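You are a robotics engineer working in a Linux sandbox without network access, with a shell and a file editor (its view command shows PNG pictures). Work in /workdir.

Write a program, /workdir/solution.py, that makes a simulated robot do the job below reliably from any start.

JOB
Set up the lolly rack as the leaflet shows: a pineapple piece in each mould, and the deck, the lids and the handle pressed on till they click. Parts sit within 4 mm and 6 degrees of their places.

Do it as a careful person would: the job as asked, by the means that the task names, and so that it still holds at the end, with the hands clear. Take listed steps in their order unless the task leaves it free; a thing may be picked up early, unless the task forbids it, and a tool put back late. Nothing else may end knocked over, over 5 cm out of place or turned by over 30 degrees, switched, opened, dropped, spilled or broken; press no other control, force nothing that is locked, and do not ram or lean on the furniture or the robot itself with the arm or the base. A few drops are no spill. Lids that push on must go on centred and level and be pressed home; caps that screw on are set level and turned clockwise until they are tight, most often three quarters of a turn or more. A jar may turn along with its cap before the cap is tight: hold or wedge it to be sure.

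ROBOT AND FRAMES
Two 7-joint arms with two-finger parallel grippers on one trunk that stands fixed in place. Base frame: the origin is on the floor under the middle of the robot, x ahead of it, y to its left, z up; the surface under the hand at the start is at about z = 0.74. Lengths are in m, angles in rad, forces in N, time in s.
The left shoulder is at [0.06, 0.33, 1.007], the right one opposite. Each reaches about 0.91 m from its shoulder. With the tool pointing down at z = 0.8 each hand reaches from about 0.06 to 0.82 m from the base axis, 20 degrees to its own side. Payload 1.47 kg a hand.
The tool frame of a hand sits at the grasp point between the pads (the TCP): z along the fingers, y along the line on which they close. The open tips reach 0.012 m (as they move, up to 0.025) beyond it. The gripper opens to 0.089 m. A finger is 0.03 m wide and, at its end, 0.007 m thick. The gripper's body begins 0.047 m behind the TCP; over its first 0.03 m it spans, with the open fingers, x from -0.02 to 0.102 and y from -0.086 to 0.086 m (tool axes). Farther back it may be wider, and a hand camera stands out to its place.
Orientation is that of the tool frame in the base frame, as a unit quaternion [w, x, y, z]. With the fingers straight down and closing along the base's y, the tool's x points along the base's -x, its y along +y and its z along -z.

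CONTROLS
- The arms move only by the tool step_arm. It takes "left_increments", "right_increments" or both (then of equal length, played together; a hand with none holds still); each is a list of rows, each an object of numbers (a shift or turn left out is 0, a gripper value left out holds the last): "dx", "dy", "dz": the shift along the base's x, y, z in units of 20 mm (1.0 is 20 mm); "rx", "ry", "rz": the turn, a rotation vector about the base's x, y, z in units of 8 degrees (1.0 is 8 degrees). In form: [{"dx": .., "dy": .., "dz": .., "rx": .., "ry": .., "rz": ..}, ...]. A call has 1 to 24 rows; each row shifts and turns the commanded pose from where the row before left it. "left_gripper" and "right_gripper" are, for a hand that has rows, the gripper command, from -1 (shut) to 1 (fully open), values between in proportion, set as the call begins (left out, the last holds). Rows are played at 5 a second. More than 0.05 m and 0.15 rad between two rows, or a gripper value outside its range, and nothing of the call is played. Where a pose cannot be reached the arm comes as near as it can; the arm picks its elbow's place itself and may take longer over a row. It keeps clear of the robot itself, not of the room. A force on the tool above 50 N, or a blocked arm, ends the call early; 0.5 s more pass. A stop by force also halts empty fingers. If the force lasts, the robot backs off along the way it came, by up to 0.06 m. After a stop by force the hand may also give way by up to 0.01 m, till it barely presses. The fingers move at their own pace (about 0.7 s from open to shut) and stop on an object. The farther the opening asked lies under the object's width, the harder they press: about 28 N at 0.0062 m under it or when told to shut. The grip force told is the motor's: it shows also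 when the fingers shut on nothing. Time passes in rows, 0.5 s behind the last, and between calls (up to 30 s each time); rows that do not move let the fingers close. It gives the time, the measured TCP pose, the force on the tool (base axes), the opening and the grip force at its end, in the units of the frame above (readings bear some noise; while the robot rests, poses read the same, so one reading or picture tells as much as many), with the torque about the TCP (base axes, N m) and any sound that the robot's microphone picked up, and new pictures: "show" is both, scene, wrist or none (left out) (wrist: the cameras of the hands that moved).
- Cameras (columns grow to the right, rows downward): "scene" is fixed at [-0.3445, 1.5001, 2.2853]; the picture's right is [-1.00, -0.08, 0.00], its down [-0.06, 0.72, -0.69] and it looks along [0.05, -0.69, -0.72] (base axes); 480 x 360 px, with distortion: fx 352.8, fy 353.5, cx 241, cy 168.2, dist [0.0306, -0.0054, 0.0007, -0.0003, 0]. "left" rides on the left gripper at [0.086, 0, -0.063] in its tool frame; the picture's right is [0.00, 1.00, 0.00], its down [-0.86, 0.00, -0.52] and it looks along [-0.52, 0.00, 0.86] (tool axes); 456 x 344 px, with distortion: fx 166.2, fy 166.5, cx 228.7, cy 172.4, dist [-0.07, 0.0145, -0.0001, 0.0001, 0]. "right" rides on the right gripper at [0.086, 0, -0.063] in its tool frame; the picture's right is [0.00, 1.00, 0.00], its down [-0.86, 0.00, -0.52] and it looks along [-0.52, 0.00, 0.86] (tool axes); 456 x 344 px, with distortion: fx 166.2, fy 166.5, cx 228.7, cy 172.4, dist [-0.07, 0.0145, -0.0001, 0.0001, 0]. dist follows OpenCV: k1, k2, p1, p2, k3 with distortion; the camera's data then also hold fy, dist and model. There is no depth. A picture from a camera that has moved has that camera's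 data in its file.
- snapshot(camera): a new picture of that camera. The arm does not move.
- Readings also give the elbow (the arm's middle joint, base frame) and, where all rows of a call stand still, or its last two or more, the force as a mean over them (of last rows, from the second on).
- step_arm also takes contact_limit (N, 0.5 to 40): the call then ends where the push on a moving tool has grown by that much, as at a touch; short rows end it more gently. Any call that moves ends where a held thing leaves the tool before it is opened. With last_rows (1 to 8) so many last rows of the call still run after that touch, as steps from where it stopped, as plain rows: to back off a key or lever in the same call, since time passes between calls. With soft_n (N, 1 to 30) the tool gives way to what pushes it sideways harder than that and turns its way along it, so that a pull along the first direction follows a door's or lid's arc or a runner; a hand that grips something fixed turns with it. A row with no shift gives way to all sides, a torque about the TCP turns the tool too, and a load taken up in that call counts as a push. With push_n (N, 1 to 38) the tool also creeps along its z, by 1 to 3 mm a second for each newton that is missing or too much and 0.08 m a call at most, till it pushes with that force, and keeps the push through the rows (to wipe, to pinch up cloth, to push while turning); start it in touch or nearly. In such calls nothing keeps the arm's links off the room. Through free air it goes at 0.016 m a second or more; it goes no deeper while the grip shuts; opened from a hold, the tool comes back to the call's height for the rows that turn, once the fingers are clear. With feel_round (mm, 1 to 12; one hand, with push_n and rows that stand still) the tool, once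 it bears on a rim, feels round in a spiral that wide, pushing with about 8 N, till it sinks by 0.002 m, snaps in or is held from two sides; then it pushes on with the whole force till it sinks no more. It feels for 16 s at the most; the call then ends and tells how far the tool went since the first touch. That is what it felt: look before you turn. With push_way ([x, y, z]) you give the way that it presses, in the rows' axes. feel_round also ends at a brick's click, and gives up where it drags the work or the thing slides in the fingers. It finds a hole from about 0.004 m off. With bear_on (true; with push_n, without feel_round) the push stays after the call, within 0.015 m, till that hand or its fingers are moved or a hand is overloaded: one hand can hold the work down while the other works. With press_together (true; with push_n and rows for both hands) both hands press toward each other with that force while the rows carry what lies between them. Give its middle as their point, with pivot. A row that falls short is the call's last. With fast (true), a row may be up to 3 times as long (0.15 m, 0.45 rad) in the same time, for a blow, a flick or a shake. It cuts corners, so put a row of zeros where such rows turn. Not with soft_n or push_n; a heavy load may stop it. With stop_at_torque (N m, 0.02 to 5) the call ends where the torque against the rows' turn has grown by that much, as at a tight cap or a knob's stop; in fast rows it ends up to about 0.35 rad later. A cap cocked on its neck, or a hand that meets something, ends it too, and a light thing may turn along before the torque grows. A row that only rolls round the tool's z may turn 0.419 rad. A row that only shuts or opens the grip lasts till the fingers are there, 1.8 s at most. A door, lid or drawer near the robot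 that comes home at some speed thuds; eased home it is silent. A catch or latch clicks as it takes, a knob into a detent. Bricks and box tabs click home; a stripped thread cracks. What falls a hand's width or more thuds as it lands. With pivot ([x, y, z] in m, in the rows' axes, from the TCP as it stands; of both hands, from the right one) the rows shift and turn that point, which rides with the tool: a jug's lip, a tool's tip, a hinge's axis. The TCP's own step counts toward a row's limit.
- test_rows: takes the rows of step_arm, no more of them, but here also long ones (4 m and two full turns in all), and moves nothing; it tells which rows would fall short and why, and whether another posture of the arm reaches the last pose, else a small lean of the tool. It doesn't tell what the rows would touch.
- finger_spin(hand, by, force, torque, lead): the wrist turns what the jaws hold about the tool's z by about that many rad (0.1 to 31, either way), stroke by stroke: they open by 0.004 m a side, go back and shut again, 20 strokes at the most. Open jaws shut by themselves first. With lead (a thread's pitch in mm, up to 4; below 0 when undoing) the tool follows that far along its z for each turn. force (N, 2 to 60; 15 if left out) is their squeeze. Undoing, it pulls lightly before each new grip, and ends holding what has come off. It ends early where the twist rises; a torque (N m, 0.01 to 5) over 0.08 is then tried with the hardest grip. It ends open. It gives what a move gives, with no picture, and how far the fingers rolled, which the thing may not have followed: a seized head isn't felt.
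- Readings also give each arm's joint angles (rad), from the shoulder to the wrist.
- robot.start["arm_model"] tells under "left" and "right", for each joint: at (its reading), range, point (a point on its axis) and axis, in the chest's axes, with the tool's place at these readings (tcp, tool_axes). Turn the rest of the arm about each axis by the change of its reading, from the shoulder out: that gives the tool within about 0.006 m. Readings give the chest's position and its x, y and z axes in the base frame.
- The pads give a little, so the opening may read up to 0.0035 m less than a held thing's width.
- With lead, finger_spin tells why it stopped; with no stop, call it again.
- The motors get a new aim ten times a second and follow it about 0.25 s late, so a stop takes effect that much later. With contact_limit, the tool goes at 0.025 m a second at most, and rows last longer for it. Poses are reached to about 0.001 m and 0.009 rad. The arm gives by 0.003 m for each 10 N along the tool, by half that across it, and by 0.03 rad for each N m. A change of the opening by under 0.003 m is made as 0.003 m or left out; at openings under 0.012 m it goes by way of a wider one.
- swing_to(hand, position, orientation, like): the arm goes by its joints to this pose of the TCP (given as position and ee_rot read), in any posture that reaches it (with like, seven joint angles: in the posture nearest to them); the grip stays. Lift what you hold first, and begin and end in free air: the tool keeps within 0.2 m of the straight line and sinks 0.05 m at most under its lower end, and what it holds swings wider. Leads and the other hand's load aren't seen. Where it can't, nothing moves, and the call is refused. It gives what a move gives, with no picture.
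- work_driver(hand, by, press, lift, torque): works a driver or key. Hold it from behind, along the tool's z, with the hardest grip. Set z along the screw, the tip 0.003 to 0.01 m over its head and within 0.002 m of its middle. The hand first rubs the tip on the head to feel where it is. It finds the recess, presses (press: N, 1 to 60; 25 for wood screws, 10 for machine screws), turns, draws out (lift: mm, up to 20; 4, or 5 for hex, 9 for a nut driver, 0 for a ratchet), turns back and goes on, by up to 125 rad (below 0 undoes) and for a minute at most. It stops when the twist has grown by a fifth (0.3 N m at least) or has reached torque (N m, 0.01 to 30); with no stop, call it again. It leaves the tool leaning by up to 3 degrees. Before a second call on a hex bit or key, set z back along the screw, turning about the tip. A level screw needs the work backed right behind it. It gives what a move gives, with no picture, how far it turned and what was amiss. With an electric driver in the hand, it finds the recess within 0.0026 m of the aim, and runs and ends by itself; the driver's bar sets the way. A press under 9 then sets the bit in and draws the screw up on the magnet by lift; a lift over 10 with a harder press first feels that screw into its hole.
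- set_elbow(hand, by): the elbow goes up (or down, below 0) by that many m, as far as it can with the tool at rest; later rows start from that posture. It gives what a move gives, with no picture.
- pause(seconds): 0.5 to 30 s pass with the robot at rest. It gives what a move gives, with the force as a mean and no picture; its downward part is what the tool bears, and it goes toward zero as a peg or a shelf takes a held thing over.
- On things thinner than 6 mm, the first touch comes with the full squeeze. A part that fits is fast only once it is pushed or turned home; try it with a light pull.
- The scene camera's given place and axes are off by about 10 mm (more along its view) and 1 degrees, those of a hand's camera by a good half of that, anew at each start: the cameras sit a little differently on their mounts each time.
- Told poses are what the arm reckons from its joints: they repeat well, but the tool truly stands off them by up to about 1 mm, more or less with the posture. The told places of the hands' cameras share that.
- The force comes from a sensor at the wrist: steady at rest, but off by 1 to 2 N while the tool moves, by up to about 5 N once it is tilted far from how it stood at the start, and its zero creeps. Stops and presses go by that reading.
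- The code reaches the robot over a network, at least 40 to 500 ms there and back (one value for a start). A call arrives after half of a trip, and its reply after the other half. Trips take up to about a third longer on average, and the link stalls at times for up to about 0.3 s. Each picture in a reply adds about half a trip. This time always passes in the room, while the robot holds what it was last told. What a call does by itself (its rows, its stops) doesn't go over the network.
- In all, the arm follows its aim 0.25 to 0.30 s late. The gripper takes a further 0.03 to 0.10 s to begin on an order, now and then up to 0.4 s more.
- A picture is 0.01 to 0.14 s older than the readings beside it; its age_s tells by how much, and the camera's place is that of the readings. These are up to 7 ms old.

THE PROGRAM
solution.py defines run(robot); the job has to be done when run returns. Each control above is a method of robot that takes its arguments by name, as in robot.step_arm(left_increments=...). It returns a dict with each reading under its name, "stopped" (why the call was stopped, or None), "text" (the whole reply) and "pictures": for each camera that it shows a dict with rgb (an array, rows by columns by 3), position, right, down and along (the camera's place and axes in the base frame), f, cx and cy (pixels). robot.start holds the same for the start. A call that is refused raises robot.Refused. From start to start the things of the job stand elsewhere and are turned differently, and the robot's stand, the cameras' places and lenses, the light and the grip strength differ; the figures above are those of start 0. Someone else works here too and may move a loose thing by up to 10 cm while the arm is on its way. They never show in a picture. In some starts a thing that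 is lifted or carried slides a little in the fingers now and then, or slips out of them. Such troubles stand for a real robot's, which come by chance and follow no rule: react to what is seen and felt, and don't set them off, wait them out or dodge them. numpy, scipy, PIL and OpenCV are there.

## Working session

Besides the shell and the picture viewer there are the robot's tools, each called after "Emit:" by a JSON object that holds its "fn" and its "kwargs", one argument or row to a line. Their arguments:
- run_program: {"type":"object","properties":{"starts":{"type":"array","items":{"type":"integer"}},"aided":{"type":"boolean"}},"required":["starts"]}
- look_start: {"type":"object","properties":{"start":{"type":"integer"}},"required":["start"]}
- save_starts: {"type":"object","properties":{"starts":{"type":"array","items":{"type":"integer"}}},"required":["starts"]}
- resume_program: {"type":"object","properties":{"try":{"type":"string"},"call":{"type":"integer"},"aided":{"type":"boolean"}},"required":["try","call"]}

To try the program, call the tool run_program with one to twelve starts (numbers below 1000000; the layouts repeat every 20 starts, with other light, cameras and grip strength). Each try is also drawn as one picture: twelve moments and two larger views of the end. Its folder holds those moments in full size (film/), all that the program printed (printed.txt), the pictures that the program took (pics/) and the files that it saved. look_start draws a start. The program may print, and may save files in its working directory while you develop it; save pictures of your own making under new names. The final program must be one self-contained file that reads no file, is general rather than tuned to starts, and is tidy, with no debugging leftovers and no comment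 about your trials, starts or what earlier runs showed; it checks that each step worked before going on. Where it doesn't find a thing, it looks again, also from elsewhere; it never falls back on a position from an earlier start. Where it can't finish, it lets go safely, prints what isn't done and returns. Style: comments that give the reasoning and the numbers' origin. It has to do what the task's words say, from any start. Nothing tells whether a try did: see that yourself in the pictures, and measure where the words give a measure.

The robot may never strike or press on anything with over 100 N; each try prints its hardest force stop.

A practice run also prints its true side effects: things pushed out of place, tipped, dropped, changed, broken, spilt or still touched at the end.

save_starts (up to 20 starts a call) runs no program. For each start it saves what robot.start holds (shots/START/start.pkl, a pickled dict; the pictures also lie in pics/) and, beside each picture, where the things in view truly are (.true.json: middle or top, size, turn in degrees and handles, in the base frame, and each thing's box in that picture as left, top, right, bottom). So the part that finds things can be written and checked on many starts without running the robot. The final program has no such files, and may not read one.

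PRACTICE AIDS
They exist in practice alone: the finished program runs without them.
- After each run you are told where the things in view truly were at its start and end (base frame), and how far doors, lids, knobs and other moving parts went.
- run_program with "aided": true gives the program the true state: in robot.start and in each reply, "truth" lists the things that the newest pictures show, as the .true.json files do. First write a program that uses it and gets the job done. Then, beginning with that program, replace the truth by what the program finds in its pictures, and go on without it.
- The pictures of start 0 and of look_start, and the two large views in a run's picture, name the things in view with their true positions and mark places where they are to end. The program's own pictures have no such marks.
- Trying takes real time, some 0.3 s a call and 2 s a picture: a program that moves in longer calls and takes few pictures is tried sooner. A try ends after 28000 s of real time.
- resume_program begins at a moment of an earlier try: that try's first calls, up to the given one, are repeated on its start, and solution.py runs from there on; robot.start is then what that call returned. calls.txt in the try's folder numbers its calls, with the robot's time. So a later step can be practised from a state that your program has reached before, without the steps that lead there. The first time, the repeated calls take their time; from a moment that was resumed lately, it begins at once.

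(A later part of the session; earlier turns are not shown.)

```bash
cd /workdir && cat src/d_arm.py src/e_scene.py
```

```text
# ------------------------------------------------------------------------------------------------
# Moving
# ------------------------------------------------------------------------------------------------

class Trouble(Exception):
    """A step did not go as planned; the caller looks again and starts it anew."""


class Slipped(Trouble):
    def __init__(self, hand):
        super().__init__(f'the {hand.load.name} slipped from the {hand.name} hand')
        hand.load.last_seen, hand.grasp = hand.load_pose[:3, 3], None


class Arm:
    """The joints of one arm, to judge which poses it reaches with ease."""

    def __init__(self, model, chest):
        self.at, self.range = np.array(model['at']), np.array(model['range'])
        self.points, self.axes = apply(chest, model['point']), unit(np.array(model['axis']) @ chest[:3, :3].T)
        self.tool = chest @ frame(model['tcp'], np.array(model['tool_axes']).T)
        self.shoulder = self.points[1]
        # Elbow up and wrist straight: the posture that the arm keeps to when it has the choice.
        self.easy = self.at * (1, 0, 0, 1, 0, 1, 0)
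        self.easy_place = self.forward(self.easy[None])[0][0, :3, 3]

    def forward(self, angles):
        """The tool's poses, and each joint's axis and a point on it."""
        T, axes, points = np.tile(np.eye(4), (len(angles), 1, 1)), [], []
        for axis, point, by in zip(self.axes, self.points, (angles - self.at).T):
            axes.append(T[:, :3, :3] @ axis)
            points.append(T[:, :3, :3] @ point + T[:, :3, 3])
            joint = np.tile(np.eye(4), (len(angles), 1, 1))
            joint[:, :3, :3] = turn(by[:, None] * axis)
            joint[:, :3, 3] = point - joint[:, :3, :3] @ point
            T = T @ joint
        return T @ self.tool, np.stack(axes, 1), np.stack(points, 1)

    def solve(self, poses):
        """Joint angles for the poses, and the strain of each: 0 is easy, 1 or more is out of reach."""
        poses = np.asarray(poses)
        out, ahead = poses[:, :3, 3] - 0.2 * poses[:, :3, 2] - self.shoulder, self.easy_place - self.shoulder
        easy = np.tile(self.easy, (len(poses), 1))
        easy[:, 0] += self.axes[0, 2] * (np.arctan2(out[:, 1], out[:, 0]) - np.arctan2(ahead[1], ahead[0]))
        q = easy.copy()
        for k in range(16):
            # Six joints bring the tool's place and z axis there; the seventh then gives the twist.
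            T, axes, points = self.forward(q)
            miss = np.c_[poses[:, :3, 3] - T[:, :3, 3], 0.3 * (poses[:, :3, 2] - T[:, :3, 2])]
            slope = np.concatenate([np.cross(axes, T[:, None, :3, 3] - points),
                                    0.3 * np.cross(axes, T[:, None, :3, 2])], -1)[:, :6]
            ease = 0.002 * (k < 10) * np.array([0, 0, 1, 0, 0.3, 0])
            pull = (slope @ miss[..., None])[..., 0] + ease * (easy - q)[:, :6]
            step = np.linalg.solve(slope @ slope.swapaxes(1, 2) + np.diag(ease + 0.0006), pull[..., None])[..., 0]
            q[:, :6] = np.clip(q[:, :6] + np.clip(step, -0.4, 0.4), *self.range[:6].T * 0.95)
        q[:, 6] = np.arctan2((np.cross(T[:, :3, 0], poses[:, :3, 0]) * axes[:, 6]).sum(1),
                             (T[:, :3, 0] * poses[:, :3, 0]).sum(1))
        stretch = np.linalg.norm(points[:, 5] - self.shoulder, axis=1)      # 0.649 with a straight arm
        strain = np.max([ramp(stretch, 0.56, 0.636), ramp(-stretch, -0.26, -0.15), ramp(np.abs(q[:, 6]), 2.2, 2.9),
                         ramp(np.abs(q[:, 4]), 1.4, 2.4), ramp(np.linalg.norm(miss, axis=1), 0.002, 0.004)], 0)
        return q, strain


def between(A, B, step=0.035, extra_twist=0.0):
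    """Poses from A to B in rows of at most `step` and 0.13 rad. The tool's z swings the short way;
    a whole extra turn about it lets the wrist go round the other way."""
    swing = unit(np.cross(A[:3, 2], B[:3, 2])) * np.arccos(np.clip(A[:3, 2] @ B[:3, 2], -1, 1))
    twist = turn_of((turn(swing) @ A[:3, :3]).T @ B[:3, :3])[2] + extra_twist
    shift = B[:3, 3] - A[:3, 3]
    n = int(max(np.linalg.norm(shift) / step, np.hypot(np.linalg.norm(swing), twist) / 0.13)) + 1
    return [frame(A[:3, 3] + s * shift, turn(s * swing) @ A[:3, :3] @ turn(s * twist * Z))
            for s in np.arange(1, n + 1) / n]


def rows_through(poses):
    """step_arm's rows, in its units of 20 mm and 8 degrees, from the first pose through the rest."""
    steps = [np.r_[(B[:3, 3] - A[:3, 3]) / 0.02, turn_of(B[:3, :3] @ A[:3, :3].T) / (8 * DEG)]
             for A, B in zip(poses, poses[1:])]
    return [dict(zip(('dx', 'dy', 'dz', 'rx', 'ry', 'rz'), map(float, step))) for step in steps]


def backed(poses, by):
    return poses @ frame(-Z * by)


def lifted(poses, by):
    return frame(Z * by) @ poses


HOVER = 0.05        # a hand comes and goes straight along its fingers for this far
DOWN = np.diag([-1.0, 1.0, -1.0])
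CAMERA = np.array([0.086, 0, -0.063])
# Stiffness of the joints in N m per rad, from how far the tool gives under a known push.
STIFFNESS = np.array([700, 700, 650, 650, 70, 70, 70])


class Hand:
    def __init__(self, robot, name):
        self.robot, self.name, self.other = robot, name, None
        start = robot.start
        self.arm = Arm(start['arm_model'][name], frame(start['chest position'], np.array(start['chest axes']).T))
        self.side = np.sign(self.arm.shoulder[1])
        self.mount_fix = np.eye(4)
        self.grasp, self.sounds = None, ''
        self.read(start)
        self.aim = self.pose

    def read(self, reply):
        w, x, y, z = reply[self.name + '_ee_rot']
        self.pose = frame(reply[self.name + '_position'], Rotation.from_quat([x, y, z, w]).as_matrix())
        self.gap, self.squeeze = reply[self.name + '_finger_gap'], reply[self.name + '_grip_force']
        self.wrench = np.r_[reply[self.name + '_force'], reply[self.name + '_ft_torque']]
        self.joints = np.array(reply[self.name + '_joint angles'])

    @property
    def load(self):
        return self.grasp and self.grasp.grips.part

    @property
    def load_pose(self):
        return self.pose @ inv(self.grasp.held)

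    def boxes(self):
        return gripper_boxes(self.gap) + (placed(inv(self.grasp.held), self.load.boxes) if self.load else [])

    def send(self, poses, **options):
        """One call of step_arm through the poses; gives the reason if it stopped early."""
        try:
            reply = self.robot.step_arm(**{self.name + '_increments': rows_through([self.aim] + poses)}, **options)
        except self.robot.Refused as reason:
            raise Trouble(f'the {self.name} hand may not move so: {reason}')
        self.sounds += reply.get('heard') or ''
        for hand in (self, self.other):
            hand.read(reply)
        # Rows add to the commanded pose, which a stop puts where the tool is.
        self.aim = self.pose if reply['stopped'] else poses[-1]
        for hand in (self, self.other):
            if hand.load and (hand.gap < max(hand.grasp.grips.width - 0.012, 0.001) or hand.squeeze < 0.6):
                raise Slipped(hand)
        return reply['stopped']

    def play(self, poses, **options):
        while poses:
            stopped = self.send(poses[:24], **options)
            way, angle = apart(self.aim, self.pose)
            if way > 0.0025 or angle > 1.5 * DEG:
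                self.aim = self.pose
            if stopped or way > 0.03:
                return stopped or 'out of reach'
            poses = poses[24:] and between(self.aim, poses[24]) + poses[25:]
        return None

    def follow(self, poses, exact=False, **options):
        """Go through the poses, with two still rows to settle, and make sure of the arrival. The
        joints stick by about 0.5 mm and 0.4 degrees; for an exact arrival that is commanded on top."""
        stopped = self.play(poses + poses[-1:] * 2, **options)
        for _ in range(2):
            if stopped or (np.array(apart(self.pose, poses[-1])) < np.array([1.5 * MM, 0.7 * DEG]) / (1 + 2 * exact)).all():
                break
            self.aim = self.pose
            stopped = self.play(between(self.aim, poses[-1], 0.005) + poses[-1:] * 2, **options)
        way, angle = apart(self.pose, poses[-1])
        if stopped or way > 0.004 or angle > 2.5 * DEG:
            raise Trouble(f'the {self.name} hand did not get there: {stopped or "out of reach"}')

    def straight(self, target, step=0.012, **options):
        self.follow(between(self.aim, target, step), **options)

    def open_to(self, gap):
        """The command runs in proportion from -1 (shut) to 1 (open)."""
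        self.play([self.aim], **{self.name + '_gripper': float(np.clip(2 * gap / OPEN - 1, -1, 1))})

    def pinch(self, grips):
        """Shut the fingers and make sure that they hold something of the right width. Fruit dents
        from about 7 N; asking for 1.7 mm less than its width gives about 4 N."""
        part = grips.part
        asked = grips.width - 0.0017 if part is PIECE else 0
        self.open_to(asked)
        while self.squeeze < 1.5 and asked > 0.011:
            asked -= 0.003
            self.open_to(asked)
        if self.squeeze < 1.5 or self.gap < 0.001 or abs(self.gap - grips.width) > 0.004 and part is not PIECE:
            raise Trouble(f'the {self.name} hand did not get hold of the {part.name}')

    def let_go(self, grips):
        """Open and draw back along the fingers."""
        self.grasp = None
        self.open_to(grips.opening)
        self.play(between(self.aim, backed(self.aim, HOVER), 0.01) + [backed(self.aim, HOVER)] * 2)

    def press(self, point, idle):
        """Push the held part straight down through a point, harder by steps, till it clicks. The
        joints are springs, so a command straight down would also push sideways and drag the rack:
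        the command leads the tool by just as much as the springs give under the wanted force."""
        rest, self.sounds = self.pose, ''
        for force in (5, 12, 22, 30, 36, 41, 45):
            T, axes, points = (value[0] for value in self.arm.forward(self.joints[None]))
            jacobian = np.c_[np.cross(axes, T[:3, 3] - points), axes]
            wanted = force * np.r_[Z, np.cross(point - self.pose[:3, 3], Z)]
            # Side forces are taken back by 60 % a step only, as the joints' stiffness is not known better.
            missing = (wanted - self.wrench + idle) * (0.6, 0.6, 1, 0.6, 0.6, 0.6)
            lead = -jacobian.T @ (jacobian @ missing / STIFFNESS)
            lead += np.r_[rest[:2, 3] - self.pose[:2, 3], 0, turn_of(rest[:3, :3] @ self.pose[:3, :3].T)]
            target = frame(self.aim[:3, 3] + lead[:3], turn(lead[3:]) @ self.aim[:3, :3])
            clicked = 'snap' in self.sounds
            if self.send(between(self.aim, target, 0.003) + [target] * 2) or clicked:
                break
        self.send(between(self.aim, self.pose, 0.005) + [self.pose] * 2)
        return 'snap' in self.sounds

    def reaches(self, poses):
        """Ask the robot whether it could go through these poses from where it is."""
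        picks = np.unique(np.linspace(0, len(poses) - 1, 24).round().astype(int))
        try:
            reply = self.robot.test_rows(**{self.name + '_increments': rows_through([self.aim] + [poses[k] for k in picks])})
        except self.robot.Refused:
            return False
        return 'short' not in reply['text']

    def routes(self, target):
        """Ways to the target, the shorter first: straight, or up and perhaps back, across and down."""
        def over(T, height, back):
            towards = unit((self.arm.shoulder - T[:3, 3]) * (1, 1, 0))
            return shifted(T, Z * max(height - T[2, 3], 0) + back * towards)
        low = min(self.aim[2, 3], target[2, 3])
        for height, back in [(0, 0), (max(low + 0.05, 0.93), 0), (0.98, 0.05), (1.04, 0.1), (1.12, 0.17)]:
            first, last = over(self.aim, height, back), over(target, height, back)
            up = between(self.aim, first) + [first] if height else []
            down = [last] + between(last, target, 0.025) if height else []
            for extra in (0, 2 * np.pi, -2 * np.pi):
                yield up + between(first, last, extra_twist=extra) + down

    def route(self, target, obstacles, then=()):
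        """A way to the target that is free and in reach, also for the poses that are to follow."""
        obstacles = list(obstacles) + [TABLE_BOX] + placed(self.other.pose, self.other.boxes())
        ends = np.array([self.aim, target])
        at_ends = clearance(ends, self.boxes(), obstacles) - 0.002
        for poses in self.routes(target):
            # 20 mm of room are kept, but for the last bit at an end that has less.
            away = np.linalg.norm(np.array(poses)[:, None, :3, 3] - ends[:, :3, 3], axis=-1)
            wanted = np.minimum((at_ends + 0.15 * away).min(1), 0.02)
            if len(poses) > 110 or (clearance(poses, self.boxes(), obstacles) < wanted).any():
                continue
            twist = np.unwrap(np.r_[self.joints[6], self.arm.solve(poses)[0][:, 6]])
            if np.abs(twist[1:]).max() < 3.3 and abs(twist[-1]) < np.pi and self.reaches(poses + list(then)):
                return poses
        return None

    def travel(self, target, obstacles, then=()):
        poses = self.route(target, obstacles, then)
        if poses is None:
            raise Trouble(f'the {self.name} hand finds no free way')
        self.follow(poses)

    def view(self):
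        picture = self.robot.snapshot(camera=self.name)['pictures'][self.name]
        robot = placed(self.pose, gripper_boxes(self.gap)) + placed(self.other.pose, gripper_boxes(self.other.gap))
        return View(picture, self, robot)


# ------------------------------------------------------------------------------------------------
# Keeping track of the things on the table
# ------------------------------------------------------------------------------------------------

class Thing:
    """A part on the table. One that belongs to the rack also has its seat in the base's frame."""

    def __init__(self, part, pose, seat=None):
        self.part, self.pose, self.seat = part, pose, seat

    @property
    def boxes(self):
        return placed(self.pose, self.part.boxes)


# Loose parts stand up to 105 mm tall, so above this slab the hand is safe before they are known.
CLUTTER = box((100, 1200), (-800, 1000), (0, 110), frame(Z * TABLE))
# The leaflet stands behind the work; till it is found, the hands keep out of all that room.
BACKDROP = box((680, 1200), (-800, 1000), (0, 290), frame(Z * TABLE))


def viewing_axes():
    leans = [np.zeros(3)] + [axis * angle * DEG for axis in (X, -X, Y, -Y) for angle in (18, 36, 54)]
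    return np.array([turn(Z * yaw * DEG) @ DOWN @ turn(lean) for yaw in range(0, 360, 15) for lean in leans])


VIEWING_AXES = viewing_axes()
# Lines of sight in the tool's axes that pass clear of the fingers and of the picture's rim.
SIGHT_LINES = unit(np.array([(-0.325, 0, 1), (0, 0, 1), (-0.1, 0.35, 1), (-0.1, -0.35, 1)]))


class Scene:
    def __init__(self, robot):
        self.things = []
        self.hands = self.left, self.right = Hand(robot, 'left'), Hand(robot, 'right')
        self.left.other, self.right.other = self.right, self.left

    def add(self, part, pose, seat=None):
        self.things.append(Thing(part, pose, seat))
        return self.things[-1]

    def all(self, part):
        return [thing for thing in self.things if thing.part is part]

    def loose(self, part):
        return [thing for thing in self.all(part) if thing.seat is None]

    def obstacles(self, *but):
        return [b for thing in self.things if thing not in but for b in thing.boxes]

    def keep_off(self):
        """Obstacles for moves that have no need to come near the table."""
        return self.obstacles() + [CLUTTER] + ([] if self.all(LEAFLET) else [BACKDROP])

    def screens(self, *but):
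        """What blocks a camera's sight, but for some things or hands' loads. Moulds are clear."""
        held = [Thing(hand.load, hand.load_pose) for hand in self.hands if hand.load and hand not in but]
        return [b for thing in self.things + held if thing not in but and thing.part is not MOULD for b in thing.boxes]

    def screened(self, views, *but):
        return [view.hide(self.screens(*but)) for view in views]

    def park(self, hand):
        rest = frame((0.33, 0.5 * hand.side, 1.08), turn(Z * hand.side * 90 * DEG) @ DOWN)
        if apart(hand.pose, rest)[0] > 0.02:
            hand.travel(rest, self.keep_off())

    def free_hand(self, point):
        """The empty hand that is nearer to a point, with the other one out of its way."""
        hand = min(self.hands, key=lambda hand: np.linalg.norm(hand.arm.shoulder - point) + bool(hand.load))
        self.park(hand.other)
        if hand.gap < OPEN - 0.005:
            hand.open_to(OPEN)
        return hand

    def look(self, hand, point, earlier=(), near=0.2, but=(), steep=62, within=25, turned=0.0):
        """A view of a point from about `near` away and `steep` degrees above, from another side than
        the earlier views. With `turned`, the hand should also be turned otherwise than it was then."""
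        axes, lines, ranges = (a.ravel() for a in np.indices((len(VIEWING_AXES), len(SIGHT_LINES), 3)))
        axes, ranges = VIEWING_AXES[axes], near * np.array([1, 1.25, 1.6])[ranges]
        sight = (axes @ SIGHT_LINES[lines, :, None])[..., 0]
        eyes = point - sight * ranges[:, None]
        poses = np.tile(np.eye(4), (len(axes), 1, 1))
        poses[:, :3, :3], poses[:, :3, 3] = axes, eyes - axes @ CAMERA

        def turned_from(T):
            return np.arccos(np.clip(((axes * T[:3, :3]).sum((1, 2)) - 1) / 2, -1, 1))
        cost = 0.35 * turned_from(hand.pose) + 2 * (ranges / near - 1) + 0.15 * (lines > 0)
        cost += ((np.arcsin(np.minimum(-sight[:, 2], 1)) / DEG - steep) / within) ** 2 + 0.4 * (1 + axes[:, 2, 2])
        for view in earlier:
            angle = np.arccos(np.clip(sight @ unit(point - view.pose[:3, 3]), -1, 1))
            cost += 2.5 * ramp(-angle, -45 * DEG, 0) + turned * ramp(-turned_from(view.tool), -90 * DEG, 0)
        if hand.other.load:     # the other arm is at work, so the wrist keeps to its own side
            cost += 4 * ramp((point[1] - backed(poses, 0.2)[:, 1, 3]) * hand.side, -0.25, 0.05)
        cost[poses[:, 2, 3] < TABLE + 0.14] = np.inf
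        order = np.argsort(cost)[:1500]
        poses, eyes, cost = poses[order], eyes[order], cost[order]
        strain, other = hand.arm.solve(poses)[1], placed(hand.other.pose, gripper_boxes(hand.other.gap))
        cost += strain + 99 * (strain > 0.9) + 99 * (clearance(poses, hand.boxes(), self.keep_off() + other) < 0.025)
        sight = point + np.linspace(0.15, 1, 18)[:, None, None] * (eyes - point)
        cost += 3 * (distance(sight, self.screens(hand, *but) + other) < 0.003).any(0)
        for k in np.argsort(cost)[:12]:
            way = hand.route(poses[k], self.keep_off()) if cost[k] < 99 else None
            if way:
                hand.follow(way)
                return hand.view().hide(self.screens(*but))
        raise Trouble(f'the {hand.name} camera cannot be brought to look at {point.round(2)}')

    def inspect(self, hand, point, count, **options):
        views = []
        while len(views) < count:
            views.append(self.look(hand, point, views, **options))
        return views
```

```bash
cd /workdir && cat src/f_grasp.py src/g_find.py
```

```text
# ------------------------------------------------------------------------------------------------
# Choosing grasps
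# ------------------------------------------------------------------------------------------------

class Grips:
    """Tool poses, in a part's frame, that pinch the same two faces: the fingertips go `depth` past
    each of the points, coming along `way` turned about the closing axis by each of the angles.
    Only `final` grips hold a part so that it can be put in its place. The others are for a part
    that lies badly, so they are also tried off centre, and askew: a loose part then turns square
    to the closing pads, which gives the poses `held`."""

    def __init__(self, part, points, closing, way, angles, width, depth, spare, cost=0.0, final=True, skews=(0,)):
        self.part, self.width, self.opening, self.final = part, width * MM, (width + 2 * spare) * MM, final
        poses, held, costs = [], [], []
        for (rank, point), angle, off, skew, y in product(enumerate(np.atleast_2d(points)), angles,
                                                          (0,) if final else (0, -7, 7), skews, (closing, -closing)):
            z = turn(closing * angle * DEG) @ way
            x = np.cross(y, z)
            pinch, back = frame((point + off * x) * MM, np.c_[x, y, z]), tip_reach(self.width) - depth * MM
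            for twin in [np.eye(4)] if final else [np.eye(4), HALF_TURN]:
                held.append(backed(twin @ pinch, back))
                poses.append(backed(twin @ pinch @ frame(axes=turn(X * skew * DEG)), back))
                costs.append(cost + 0.15 * rank ** 2 + (abs(off) + abs(skew)) / 20 + (angle / (58 if final else 100)) ** 2)
        free = np.min([clearance(backed(np.array(poses), by), gripper_boxes(gap), part.boxes) for gap, by in
                       [(self.opening, 0), (self.opening, 0.02)]] +
                      [clearance(held, gripper_boxes(self.width + 0.003), part.boxes)], 0) > 0.001
        self.poses, self.held, self.costs = (np.array(values)[free] for values in (poses, held, costs))
        part.grips.append(self)


TILTS, STICK = range(-60, 61, 10), [(0, 0, -30), (0, 0, -42)]
Grips(DECK, (0, 0, 21), Y, -Z, (0,), 8, 15.5, 12)
Grips(MOULD, (0, 0, -1), Y, -Z, TILTS, 32, 12, 5)
Grips(MOULD, (0, 0, -1), X, -Z, TILTS, 54, 12, 6, cost=1.5)
Grips(PIECE, (0, 0, 16), X, -Z, (0,), 24, 11, 7)
Grips(PIECE, (0, 0, 12), X, -Z, (-30, -15, 15, 30), 24, 4, 7, cost=0.5)
Grips(LID, [(0, 0, 15), (0, 0, 22), (0, 0, 28)], Y, -Z, TILTS, 10, 8, 7)
Grips(LID, (0, 0, 1.5), X, Y, range(-80, 81, 10), 58, 9, 6, final=False)
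Grips(LID, STICK, X, Y, range(-60, 91, 15), 12, 5, 6, cost=1, final=False)
Grips(LID, STICK, Y, X, range(-90, 61, 15), 2.5, 8, 7, cost=1, final=False)
Grips(LID, (-8, 0, 1.5), Y, X, range(-45, 46, 15), 36, 6, 6, cost=1, final=False)
Grips(LID, [(0, -12, -1.5), (14, -12, -1.5), (-14, -12, -1.5)], Z, Y, (0, -15, 15), 9, 5.5, 5, cost=1.2, final=False, skews=(0, -16, 16))
Grips(LID, (-20, 0, -1.5), Z, X, range(-45, 46, 15), 9, 3, 5, cost=1.2, final=False)
Grips(HANDLE, (0, 0, 95), Y, -Z, TILTS, 15, 9, 10)
# How far each part is lifted straight out of its place, and lowered straight into the rack.
DECK.rise, MOULD.rise, PIECE.rise, LID.rise, HANDLE.rise = 0.04, 0.1, 0.03, 0.065, 0.045


def efforts(hand, poses, grips, obstacles, outs):
    """What it costs a hand to pinch or let go at these poses and to carry the part along each of
    the `outs`; infinite where it cannot. Less than 8 mm of room cost more and more."""
    def narrowed(room, poses, gap):
        room, free = room.copy(), room > 0.001
        room[free] = np.minimum(room[free], clearance(poses[free], gripper_boxes(gap), obstacles + [TABLE_BOX], 0.008))
        return room

    coming = np.where(poses[:, 2, 2] < -0.3, 0.008, 0)
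    for by in (0, 0.012, 0.028, HOVER):
        coming = narrowed(coming, backed(poses, by), grips.opening)
    costs = np.full((len(outs), len(poses)), np.inf)
    for cost, out in zip(costs, outs):
        room = coming
        for share in (0, 0.25, 0.6, 1):
            room = narrowed(room, frame(share * out) @ poses, grips.width)
        free = room > 0.001
        if free.any():
            ends = np.vstack([poses[free], backed(poses[free], HOVER), frame(out) @ poses[free]])
            strain = hand.arm.solve(ends)[1].reshape(3, -1).max(0)
            cost[free] = np.where(strain < 0.97, 1.5 * strain ** 2 + 2 * (1 - room[free] / 0.008) ** 2, np.inf)
    return costs


def ways_out(thing, obstacles):
    """Straight up if nothing lies over the thing; else the slanting ways that are free."""
    def free(out):
        room = clearance([shifted(thing.pose, s * out) for s in np.linspace(0, 1.3, 9)], thing.part.boxes, obstacles)
        return room.min() > min(room[0], 0.004) - 0.002

    up = Z * thing.part.rise
    slants = (turn(Z * yaw * DEG) @ turn(X * lean * DEG) @ up for lean in (35, 65) for yaw in range(0, 360, 30))
    return [up] if free(up) else [out for out in slants if free(out)]


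class Grasp:
    """One of a set of grips for one hand, with what it costs to use it."""

    def __init__(self, hand, grips, k, cost, thing=None, out=None):
        self.hand, self.grips, self.thing, self.out = hand, grips, thing, out
        self.pose, self.held, self.cost = grips.poses[k], grips.held[k], grips.costs[k] + cost
        self.doubts = 0         # how often the part has turned out not to be held as thought


def cheapest(options):
    return sorted((option for option in options if np.isfinite(option.cost)), key=lambda option: option.cost)


def takings(hand, thing, obstacles):
    """The grasps by which a hand can take a thing from where it is."""
    found, outs = [], ways_out(thing, obstacles)
    for grips in thing.part.grips if outs else []:
        costs = efforts(hand, thing.pose @ grips.poses, grips, obstacles, outs)
        found += [Grasp(hand, grips, k, costs[j, k], thing, outs[j]) for k, j in enumerate(costs.argmin(0))]
    return cheapest(found)


def leavings(hand, part, grips, poses, goals, obstacles):
    """For each of these poses of the tool on a part, the cost of putting the part at each goal."""
    poses = (np.array(goals) @ poses[:, None]).reshape(-1, 4, 4)
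    return efforts(hand, poses, grips, obstacles, [Z * part.rise]).reshape(-1, len(goals))


def final_grasps(hand, part, goals, obstacles):
    """The grasps with which a hand can put a part at one of the goals."""
    return cheapest(Grasp(hand, grips, k, cost) for grips in part.grips if grips.final
                    for k, cost in enumerate(leavings(hand, part, grips, grips.poses, goals, obstacles).min(1)))


class Meeting:
    def __init__(self, grasp, pose, cost):
        self.grasp, self.pose, self.cost = grasp, pose, cost


MEETING_TURNS = [(turn(Z * yaw * DEG) @ turn(X * swing * DEG) @ turn(-Y * lean * DEG), (abs(yaw) + abs(swing) + lean) / 150)
                 for yaw in (0, -30, 30) for swing in (0, -20, 20) for lean in (0, 25)]


def meetings(part, giving, takings, over, obstacles):
    """Ways to pass a part on to one of the other hand's grasps. The hands meet in a V, each from its
    own side, low over a point well inside the table, so that what slips does not fall far."""
    taken, given = np.array([grasp.held for grasp in takings]).reshape(-1, 4, 4), giving.held
    room = np.full(len(taken), 0.015)
    for grips in {grasp.grips for grasp in takings}:
        some = np.array([grasp.grips is grips for grasp in takings])
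        for by in (0, 0.02, HOVER):
            coming = clearance(backed(taken[some], by), gripper_boxes(grips.opening), placed(given, gripper_boxes(giving.grips.width)))
            going = clearance(taken[some], gripper_boxes(grips.width), placed(backed(given, by), gripper_boxes(giving.grips.opening)))
            room[some] = np.min([room[some], coming, going], 0)
    first_costs = np.array([grasp.cost for grasp in takings]) + np.where(room > 0.004, 3 * (1 - room / 0.015) ** 2, np.inf)
    places, found = over + lattice((0, -0.07), (0, 0.1, 0.2), (0.19, 0.25)), []
    for rank, j in enumerate(np.argsort(first_costs)[:16]):
        if np.isinf(first_costs[j]) or found and rank >= 4:
            break
        down, across = unit(given[:3, 2] + taken[j, :3, 2] + 1e-3 * given[:3, 0]), given[:3, 2] - taken[j, :3, 2]
        upright = Rotation.align_vectors([Y * takings[j].hand.side, -Z], [unit(across), down])[0].as_matrix()
        poses = np.array([frame(place, axes @ upright) for axes, _ in MEETING_TURNS for place in places])
        costs = np.add.outer([cost for _, cost in MEETING_TURNS], 4 * np.linalg.norm(places - over, axis=1)).ravel()
        costs += np.where(clearance(poses, part.boxes, obstacles) > 0.025, first_costs[j], np.inf)
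        for grasp in (giving, takings[j]):
            strain = grasp.hand.arm.solve(backed(poses @ grasp.held, HOVER / 2))[1]
            free = clearance(poses @ grasp.held, gripper_boxes(grasp.grips.opening), obstacles) > 0.025
            costs += np.where(free & (strain < 0.8), 2 * strain ** 2, np.inf)
        found += [Meeting(takings[j], poses[k], costs[k]) for k in np.argsort(costs)[:3]]
    return cheapest(found)


def passing_grasps(hand, part):
    """Grasps that serve to hold a part while the other hand takes a new one."""
    return [Grasp(hand, grips, k, 0) for grips in part.grips if not grips.final for k in range(len(grips.poses))
            if np.allclose(grips.poses[k], grips.held[k]) and grips.costs[k] < 1.3 and grips.poses[k, 2, 2] > 0.15]


# ------------------------------------------------------------------------------------------------
# Finding the things
# ------------------------------------------------------------------------------------------------

SLIGHT = spread(3, 3, 3, 4, 4, 4)
SLID = spread(3, 3, 0.3, 0.2, 0.2, 2)
RING = [0.19 * np.array([np.cos(a), np.sin(a), 0]) for a in np.radians([180, 90, 270, 135, 225, 0, 45, 315])]
# Least share of a part's outline that has to show for it to count as found. Real parts give 0.7 and
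# more, shadows and drawings under 0.35; rims are thin lines, which also turn up by chance, and
# the pieces are cut unevenly.
DECK.support, MOULD.support, PIECE.support, LID.support, HANDLE.support = 0.55, 0.75, 0.25, 0.55, 0.55


def needed(found, part):
    if not found:
        raise Trouble(f'the {part.name} is not to be seen')
    return found[0]


class Finder(Scene):
    def survey(self, attempt):
        """Find what stays in place, and calibrate both cameras: their told mounts are off by up to
        15 mm, but many views of a known shape agree only when the mount is right."""
        self.things, views = [], {hand: [hand.view().hide()] for hand in self.hands}
        for hand, ys in ((self.left, (0.2, 0.5)), (self.right, (0.05, -0.25))):
            hand.mount_fix = np.eye(4)
            self.park(hand.other)
            for y in ys:
                views[hand].append(self.look(hand, np.array([0.55 + 0.05 * attempt, y, TABLE]), views[hand], near=0.38))
        views = views[self.left] + views[self.right]
        leaflet = self.add(LEAFLET, needed(search(views, LEAFLET, TABLE, cell=0.006, yaws=np.arange(-130, -49, 4), least=0.15), LEAFLET))
        views = self.screened(views)
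        deck, self.base, self.holder = (
            self.add(part, needed(search(views, part, z, cell=0.005, yaws=np.arange(-180, end, 6), least=0.25), part))
            for part, z, end in ((DECK, TABLE + 0.004, 0), (BASE, TABLE, 0), (HOLDER, TABLE, 180)))
        self.base.seat = np.eye(4)
        views += self.calibrate(self.left, {deck: 4, self.base: 2}, RESTING)
        views += self.calibrate(self.right, {self.base: 5}, spread(1, 1, 1, 0.2, 0.2, 0.3))

        close = self.inspect(self.right, self.holder.pose[:3, 3] + 0.02 * Z, 5, near=0.27, but=[self.holder])
        rough = needed(search(close, HOLDER, TABLE, around(self.holder.pose, 0.08), yaws=np.arange(-180, 180, 3), least=0.2), HOLDER)
        seen = fit(close, HOLDER, rough, RESTING, (10, 6, 4, 3, 2))
        self.holder.pose = needed(seen.good(0.35) and [seen.pose], HOLDER)
        views = self.screened(views + close, leaflet)
        leaflet.pose = needed(search(views, LEAFLET, TABLE, around(leaflet.pose, 0.06),
                                     yaws=yaw_of(leaflet.pose) / DEG + np.arange(-14, 15, 2), least=0.1), LEAFLET)
        self.spot_in_holder(close)
        # The moulds come on a tray behind the deck's, the fruit on a plate in front of the base.
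        self.usual = {DECK: deck.pose[:3, 3], MOULD: deck.pose[:3, 3] + 0.19 * X, PIECE: self.base.pose[:3, 3] - 0.17 * X,
                      LID: self.holder.pose[:3, 3] - 0.04 * X, HANDLE: apply(self.holder.pose, 0.125 * Y)}

    def calibrate(self, hand, counts, unsure):
        self.park(hand.other)
        aside = list(counts) + [self.holder]
        views = [view for thing, count in counts.items()
                 for view in self.inspect(hand, thing.pose[:3, 3] + 0.01 * Z, count, near=0.21, but=aside, turned=2)]
        for reaches in ((14, 10, 6, 4), (3, 2, 2)):
            fits = fit_together(self.screened(views, *aside), [(thing.part, thing.pose, unsure) for thing in counts], reaches, hand)
            for thing, seen in zip(counts, fits):
                thing.pose = seen.pose
        if not all(seen.good(0.5, 100) for seen in fits):
            raise Trouble(f'the {hand.name} camera could not be calibrated')
        return views

    def note(self, part, seen):
        """Take a fit for a loose part if it is good and not one that is known already."""
        new = all(apart(thing.pose, seen.pose)[0] > 0.012 for thing in self.all(part))
        return new and seen.good(part.support) and self.add(part, seen.pose)

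    def spot_in_holder(self, views):
        """The handle in its blocks, and the lids that stand in the bars' slots."""
        for part, places in ((HANDLE, [(0, 125, 4)]), (LID, product((-82, 0, 82), (-45, 45), [60]))):
            self.screened(views)
            for place in places:
                self.note(part, fit(views, part, self.holder.pose @ frame(np.array(place) * MM), SLIGHT, (4, 3, 2)))

    def spot_upright(self, part, views, point):
        z, cell, least = {DECK: (0.004, 0.004, 0.3), MOULD: (0.087, 0.002, 0.2), PIECE: (0.004, 0.0015, 0.4)}[part]
        for rough in search(views, part, TABLE + z, around(frame(point), 0.2), cell, least=least, most=16, spacing=0.02):
            seen = fit(views, part, rough, spread(5, 5, 4 if part is MOULD else 1.5, 0.3, 0.3, 12), (4, 3, 2, 2))
            if distance(apply(seen.pose, part.points), self.screens()).min() > 0:
                self.note(part, seen)

    def spot_tumbled(self, part, views, point, wanted):
        """Go up to each lump of the part's colour and find how the part lies there."""
        tried = [(pose, half + 0.015) for thing in self.all(LEAFLET) for pose, half in thing.boxes]
        for _ in range(wanted + 3):
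            known = [b for thing in self.things if thing.part.colour == part.colour for b in thing.boxes]
            lumps = clumps(self.screened(views), part.colour, around(frame(point), 0.3), known + tried)
            if not lumps or len(self.loose(part)) >= wanted:
                return
            close = self.inspect(self.free_hand(lumps[0]), lumps[0], 3, near=0.19)
            rough = locate(close + views, part, lumps[0], self.screens(*self.all(part)), known)
            if not self.note(part, fit(close, part, rough.pose, ANY, (3, 2, 2))):
                tried.append((frame(lumps[0]), np.full(3, 0.02)))

    def seek(self, part, wanted):
        """Look for loose parts of a kind: where one was last seen, where they come, then all round."""
        middles = [self.usual[part]] if part.last_seen is None else [part.last_seen, self.usual[part]]
        for point in middles + [middles[0] + step for step in RING]:
            if len(self.loose(part)) >= wanted:
                return
            point = np.r_[np.clip(point[:2], (0.25, -0.6), (0.9, 0.8)), TABLE + (0.085 if part is MOULD else 0.02)]
            try:
                views = self.inspect(self.free_hand(point), point, 4, near=0.26 if part is LID else 0.21)
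                if part in (LID, HANDLE):
                    self.spot_in_holder(views)
                else:
                    self.spot_upright(part, views, point)
                if part is not MOULD:
                    self.spot_tumbled(part, views, point, wanted)
            except Trouble as trouble:
                print(f'looking on elsewhere: {trouble}')

    def anchor(self):
        """The part of the rack that shows best where the rack stands."""
        return next((deck for deck in self.all(DECK) if deck.seat is not None), self.base)

    def move_rack(self, anchor_pose):
        rack = anchor_pose @ inv(self.anchor().seat)
        for thing in self.things:
            if thing.seat is not None:
                thing.pose = rack @ thing.seat

    def measure_rack(self, hand):
        """Find the rack with views from all round, in which the errors of single views cancel."""
        anchor, rack = self.anchor(), [thing for thing in self.things if thing.seat is not None]
        self.park(hand.other)
        hand.open_to(OPEN)
        for near in (0.21, 0.3, 0.21):
            views = self.inspect(hand, anchor.pose[:3, 3] + 0.01 * Z, 4, near=near, steep=68, but=rack, turned=1)
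            seen = fit(self.screened(views, anchor, self.base), anchor.part, anchor.pose, SLID, (5, 3, 2, 2))
            if seen.good(0.6, 100):
                return self.move_rack(seen.pose)
            for rough in search(self.screened(views, *rack), anchor.part, anchor.pose[2, 3], around(anchor.pose, 0.14), least=0.15):
                self.move_rack(twin_nearest(rough, anchor.pose))
        raise Trouble('the rack is not to be found')

    def check_rack(self, views):
        """Make sure that the rack stands where it did. The deck shows well enough to follow small
        shifts; of the base under the held deck, one side's view may be 3 mm off."""
        anchor = self.anchor()
        seen = fit(self.screened(views, anchor, self.base), anchor.part, anchor.pose, SLID, (4, 3, 2, 2))
        if not seen.good(0.35, 25) or apart(seen.pose, anchor.pose)[0] > 0.004:
            self.measure_rack(next(hand for hand in self.hands if not hand.load))
            raise Trouble('the rack was not where it had been')
        if anchor.part is DECK:
            self.move_rack(seen.pose)

    def check_load(self, hand, views):
        """Find the held part between the pads. It can slide along them and turn about the line on
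        which they close, but hardly otherwise. The hand's own camera lies in that plane and cannot
        tell, so there has to be a view by the other hand."""
        closing = np.abs(hand.grasp.held[:3, 1])
        unsure = spread(*(4 - 2.5 * closing), *(1.5 + 5 * closing))
        self.screened(views, hand)
        seen = max((fit(views, hand.load, hand.load_pose, unsure * wide, reaches) for wide, reaches in
                    ((1, (4, 3, 2, 2)), (2, (12, 8, 5, 3, 2)))), key=lambda seen: seen.support * seen.count)
        if not seen.good(0.45, 12):
            raise Trouble(f'the {hand.load.name} does not show in the {hand.name} hand')
        hand.grasp.held = inv(seen.pose) @ hand.pose
```

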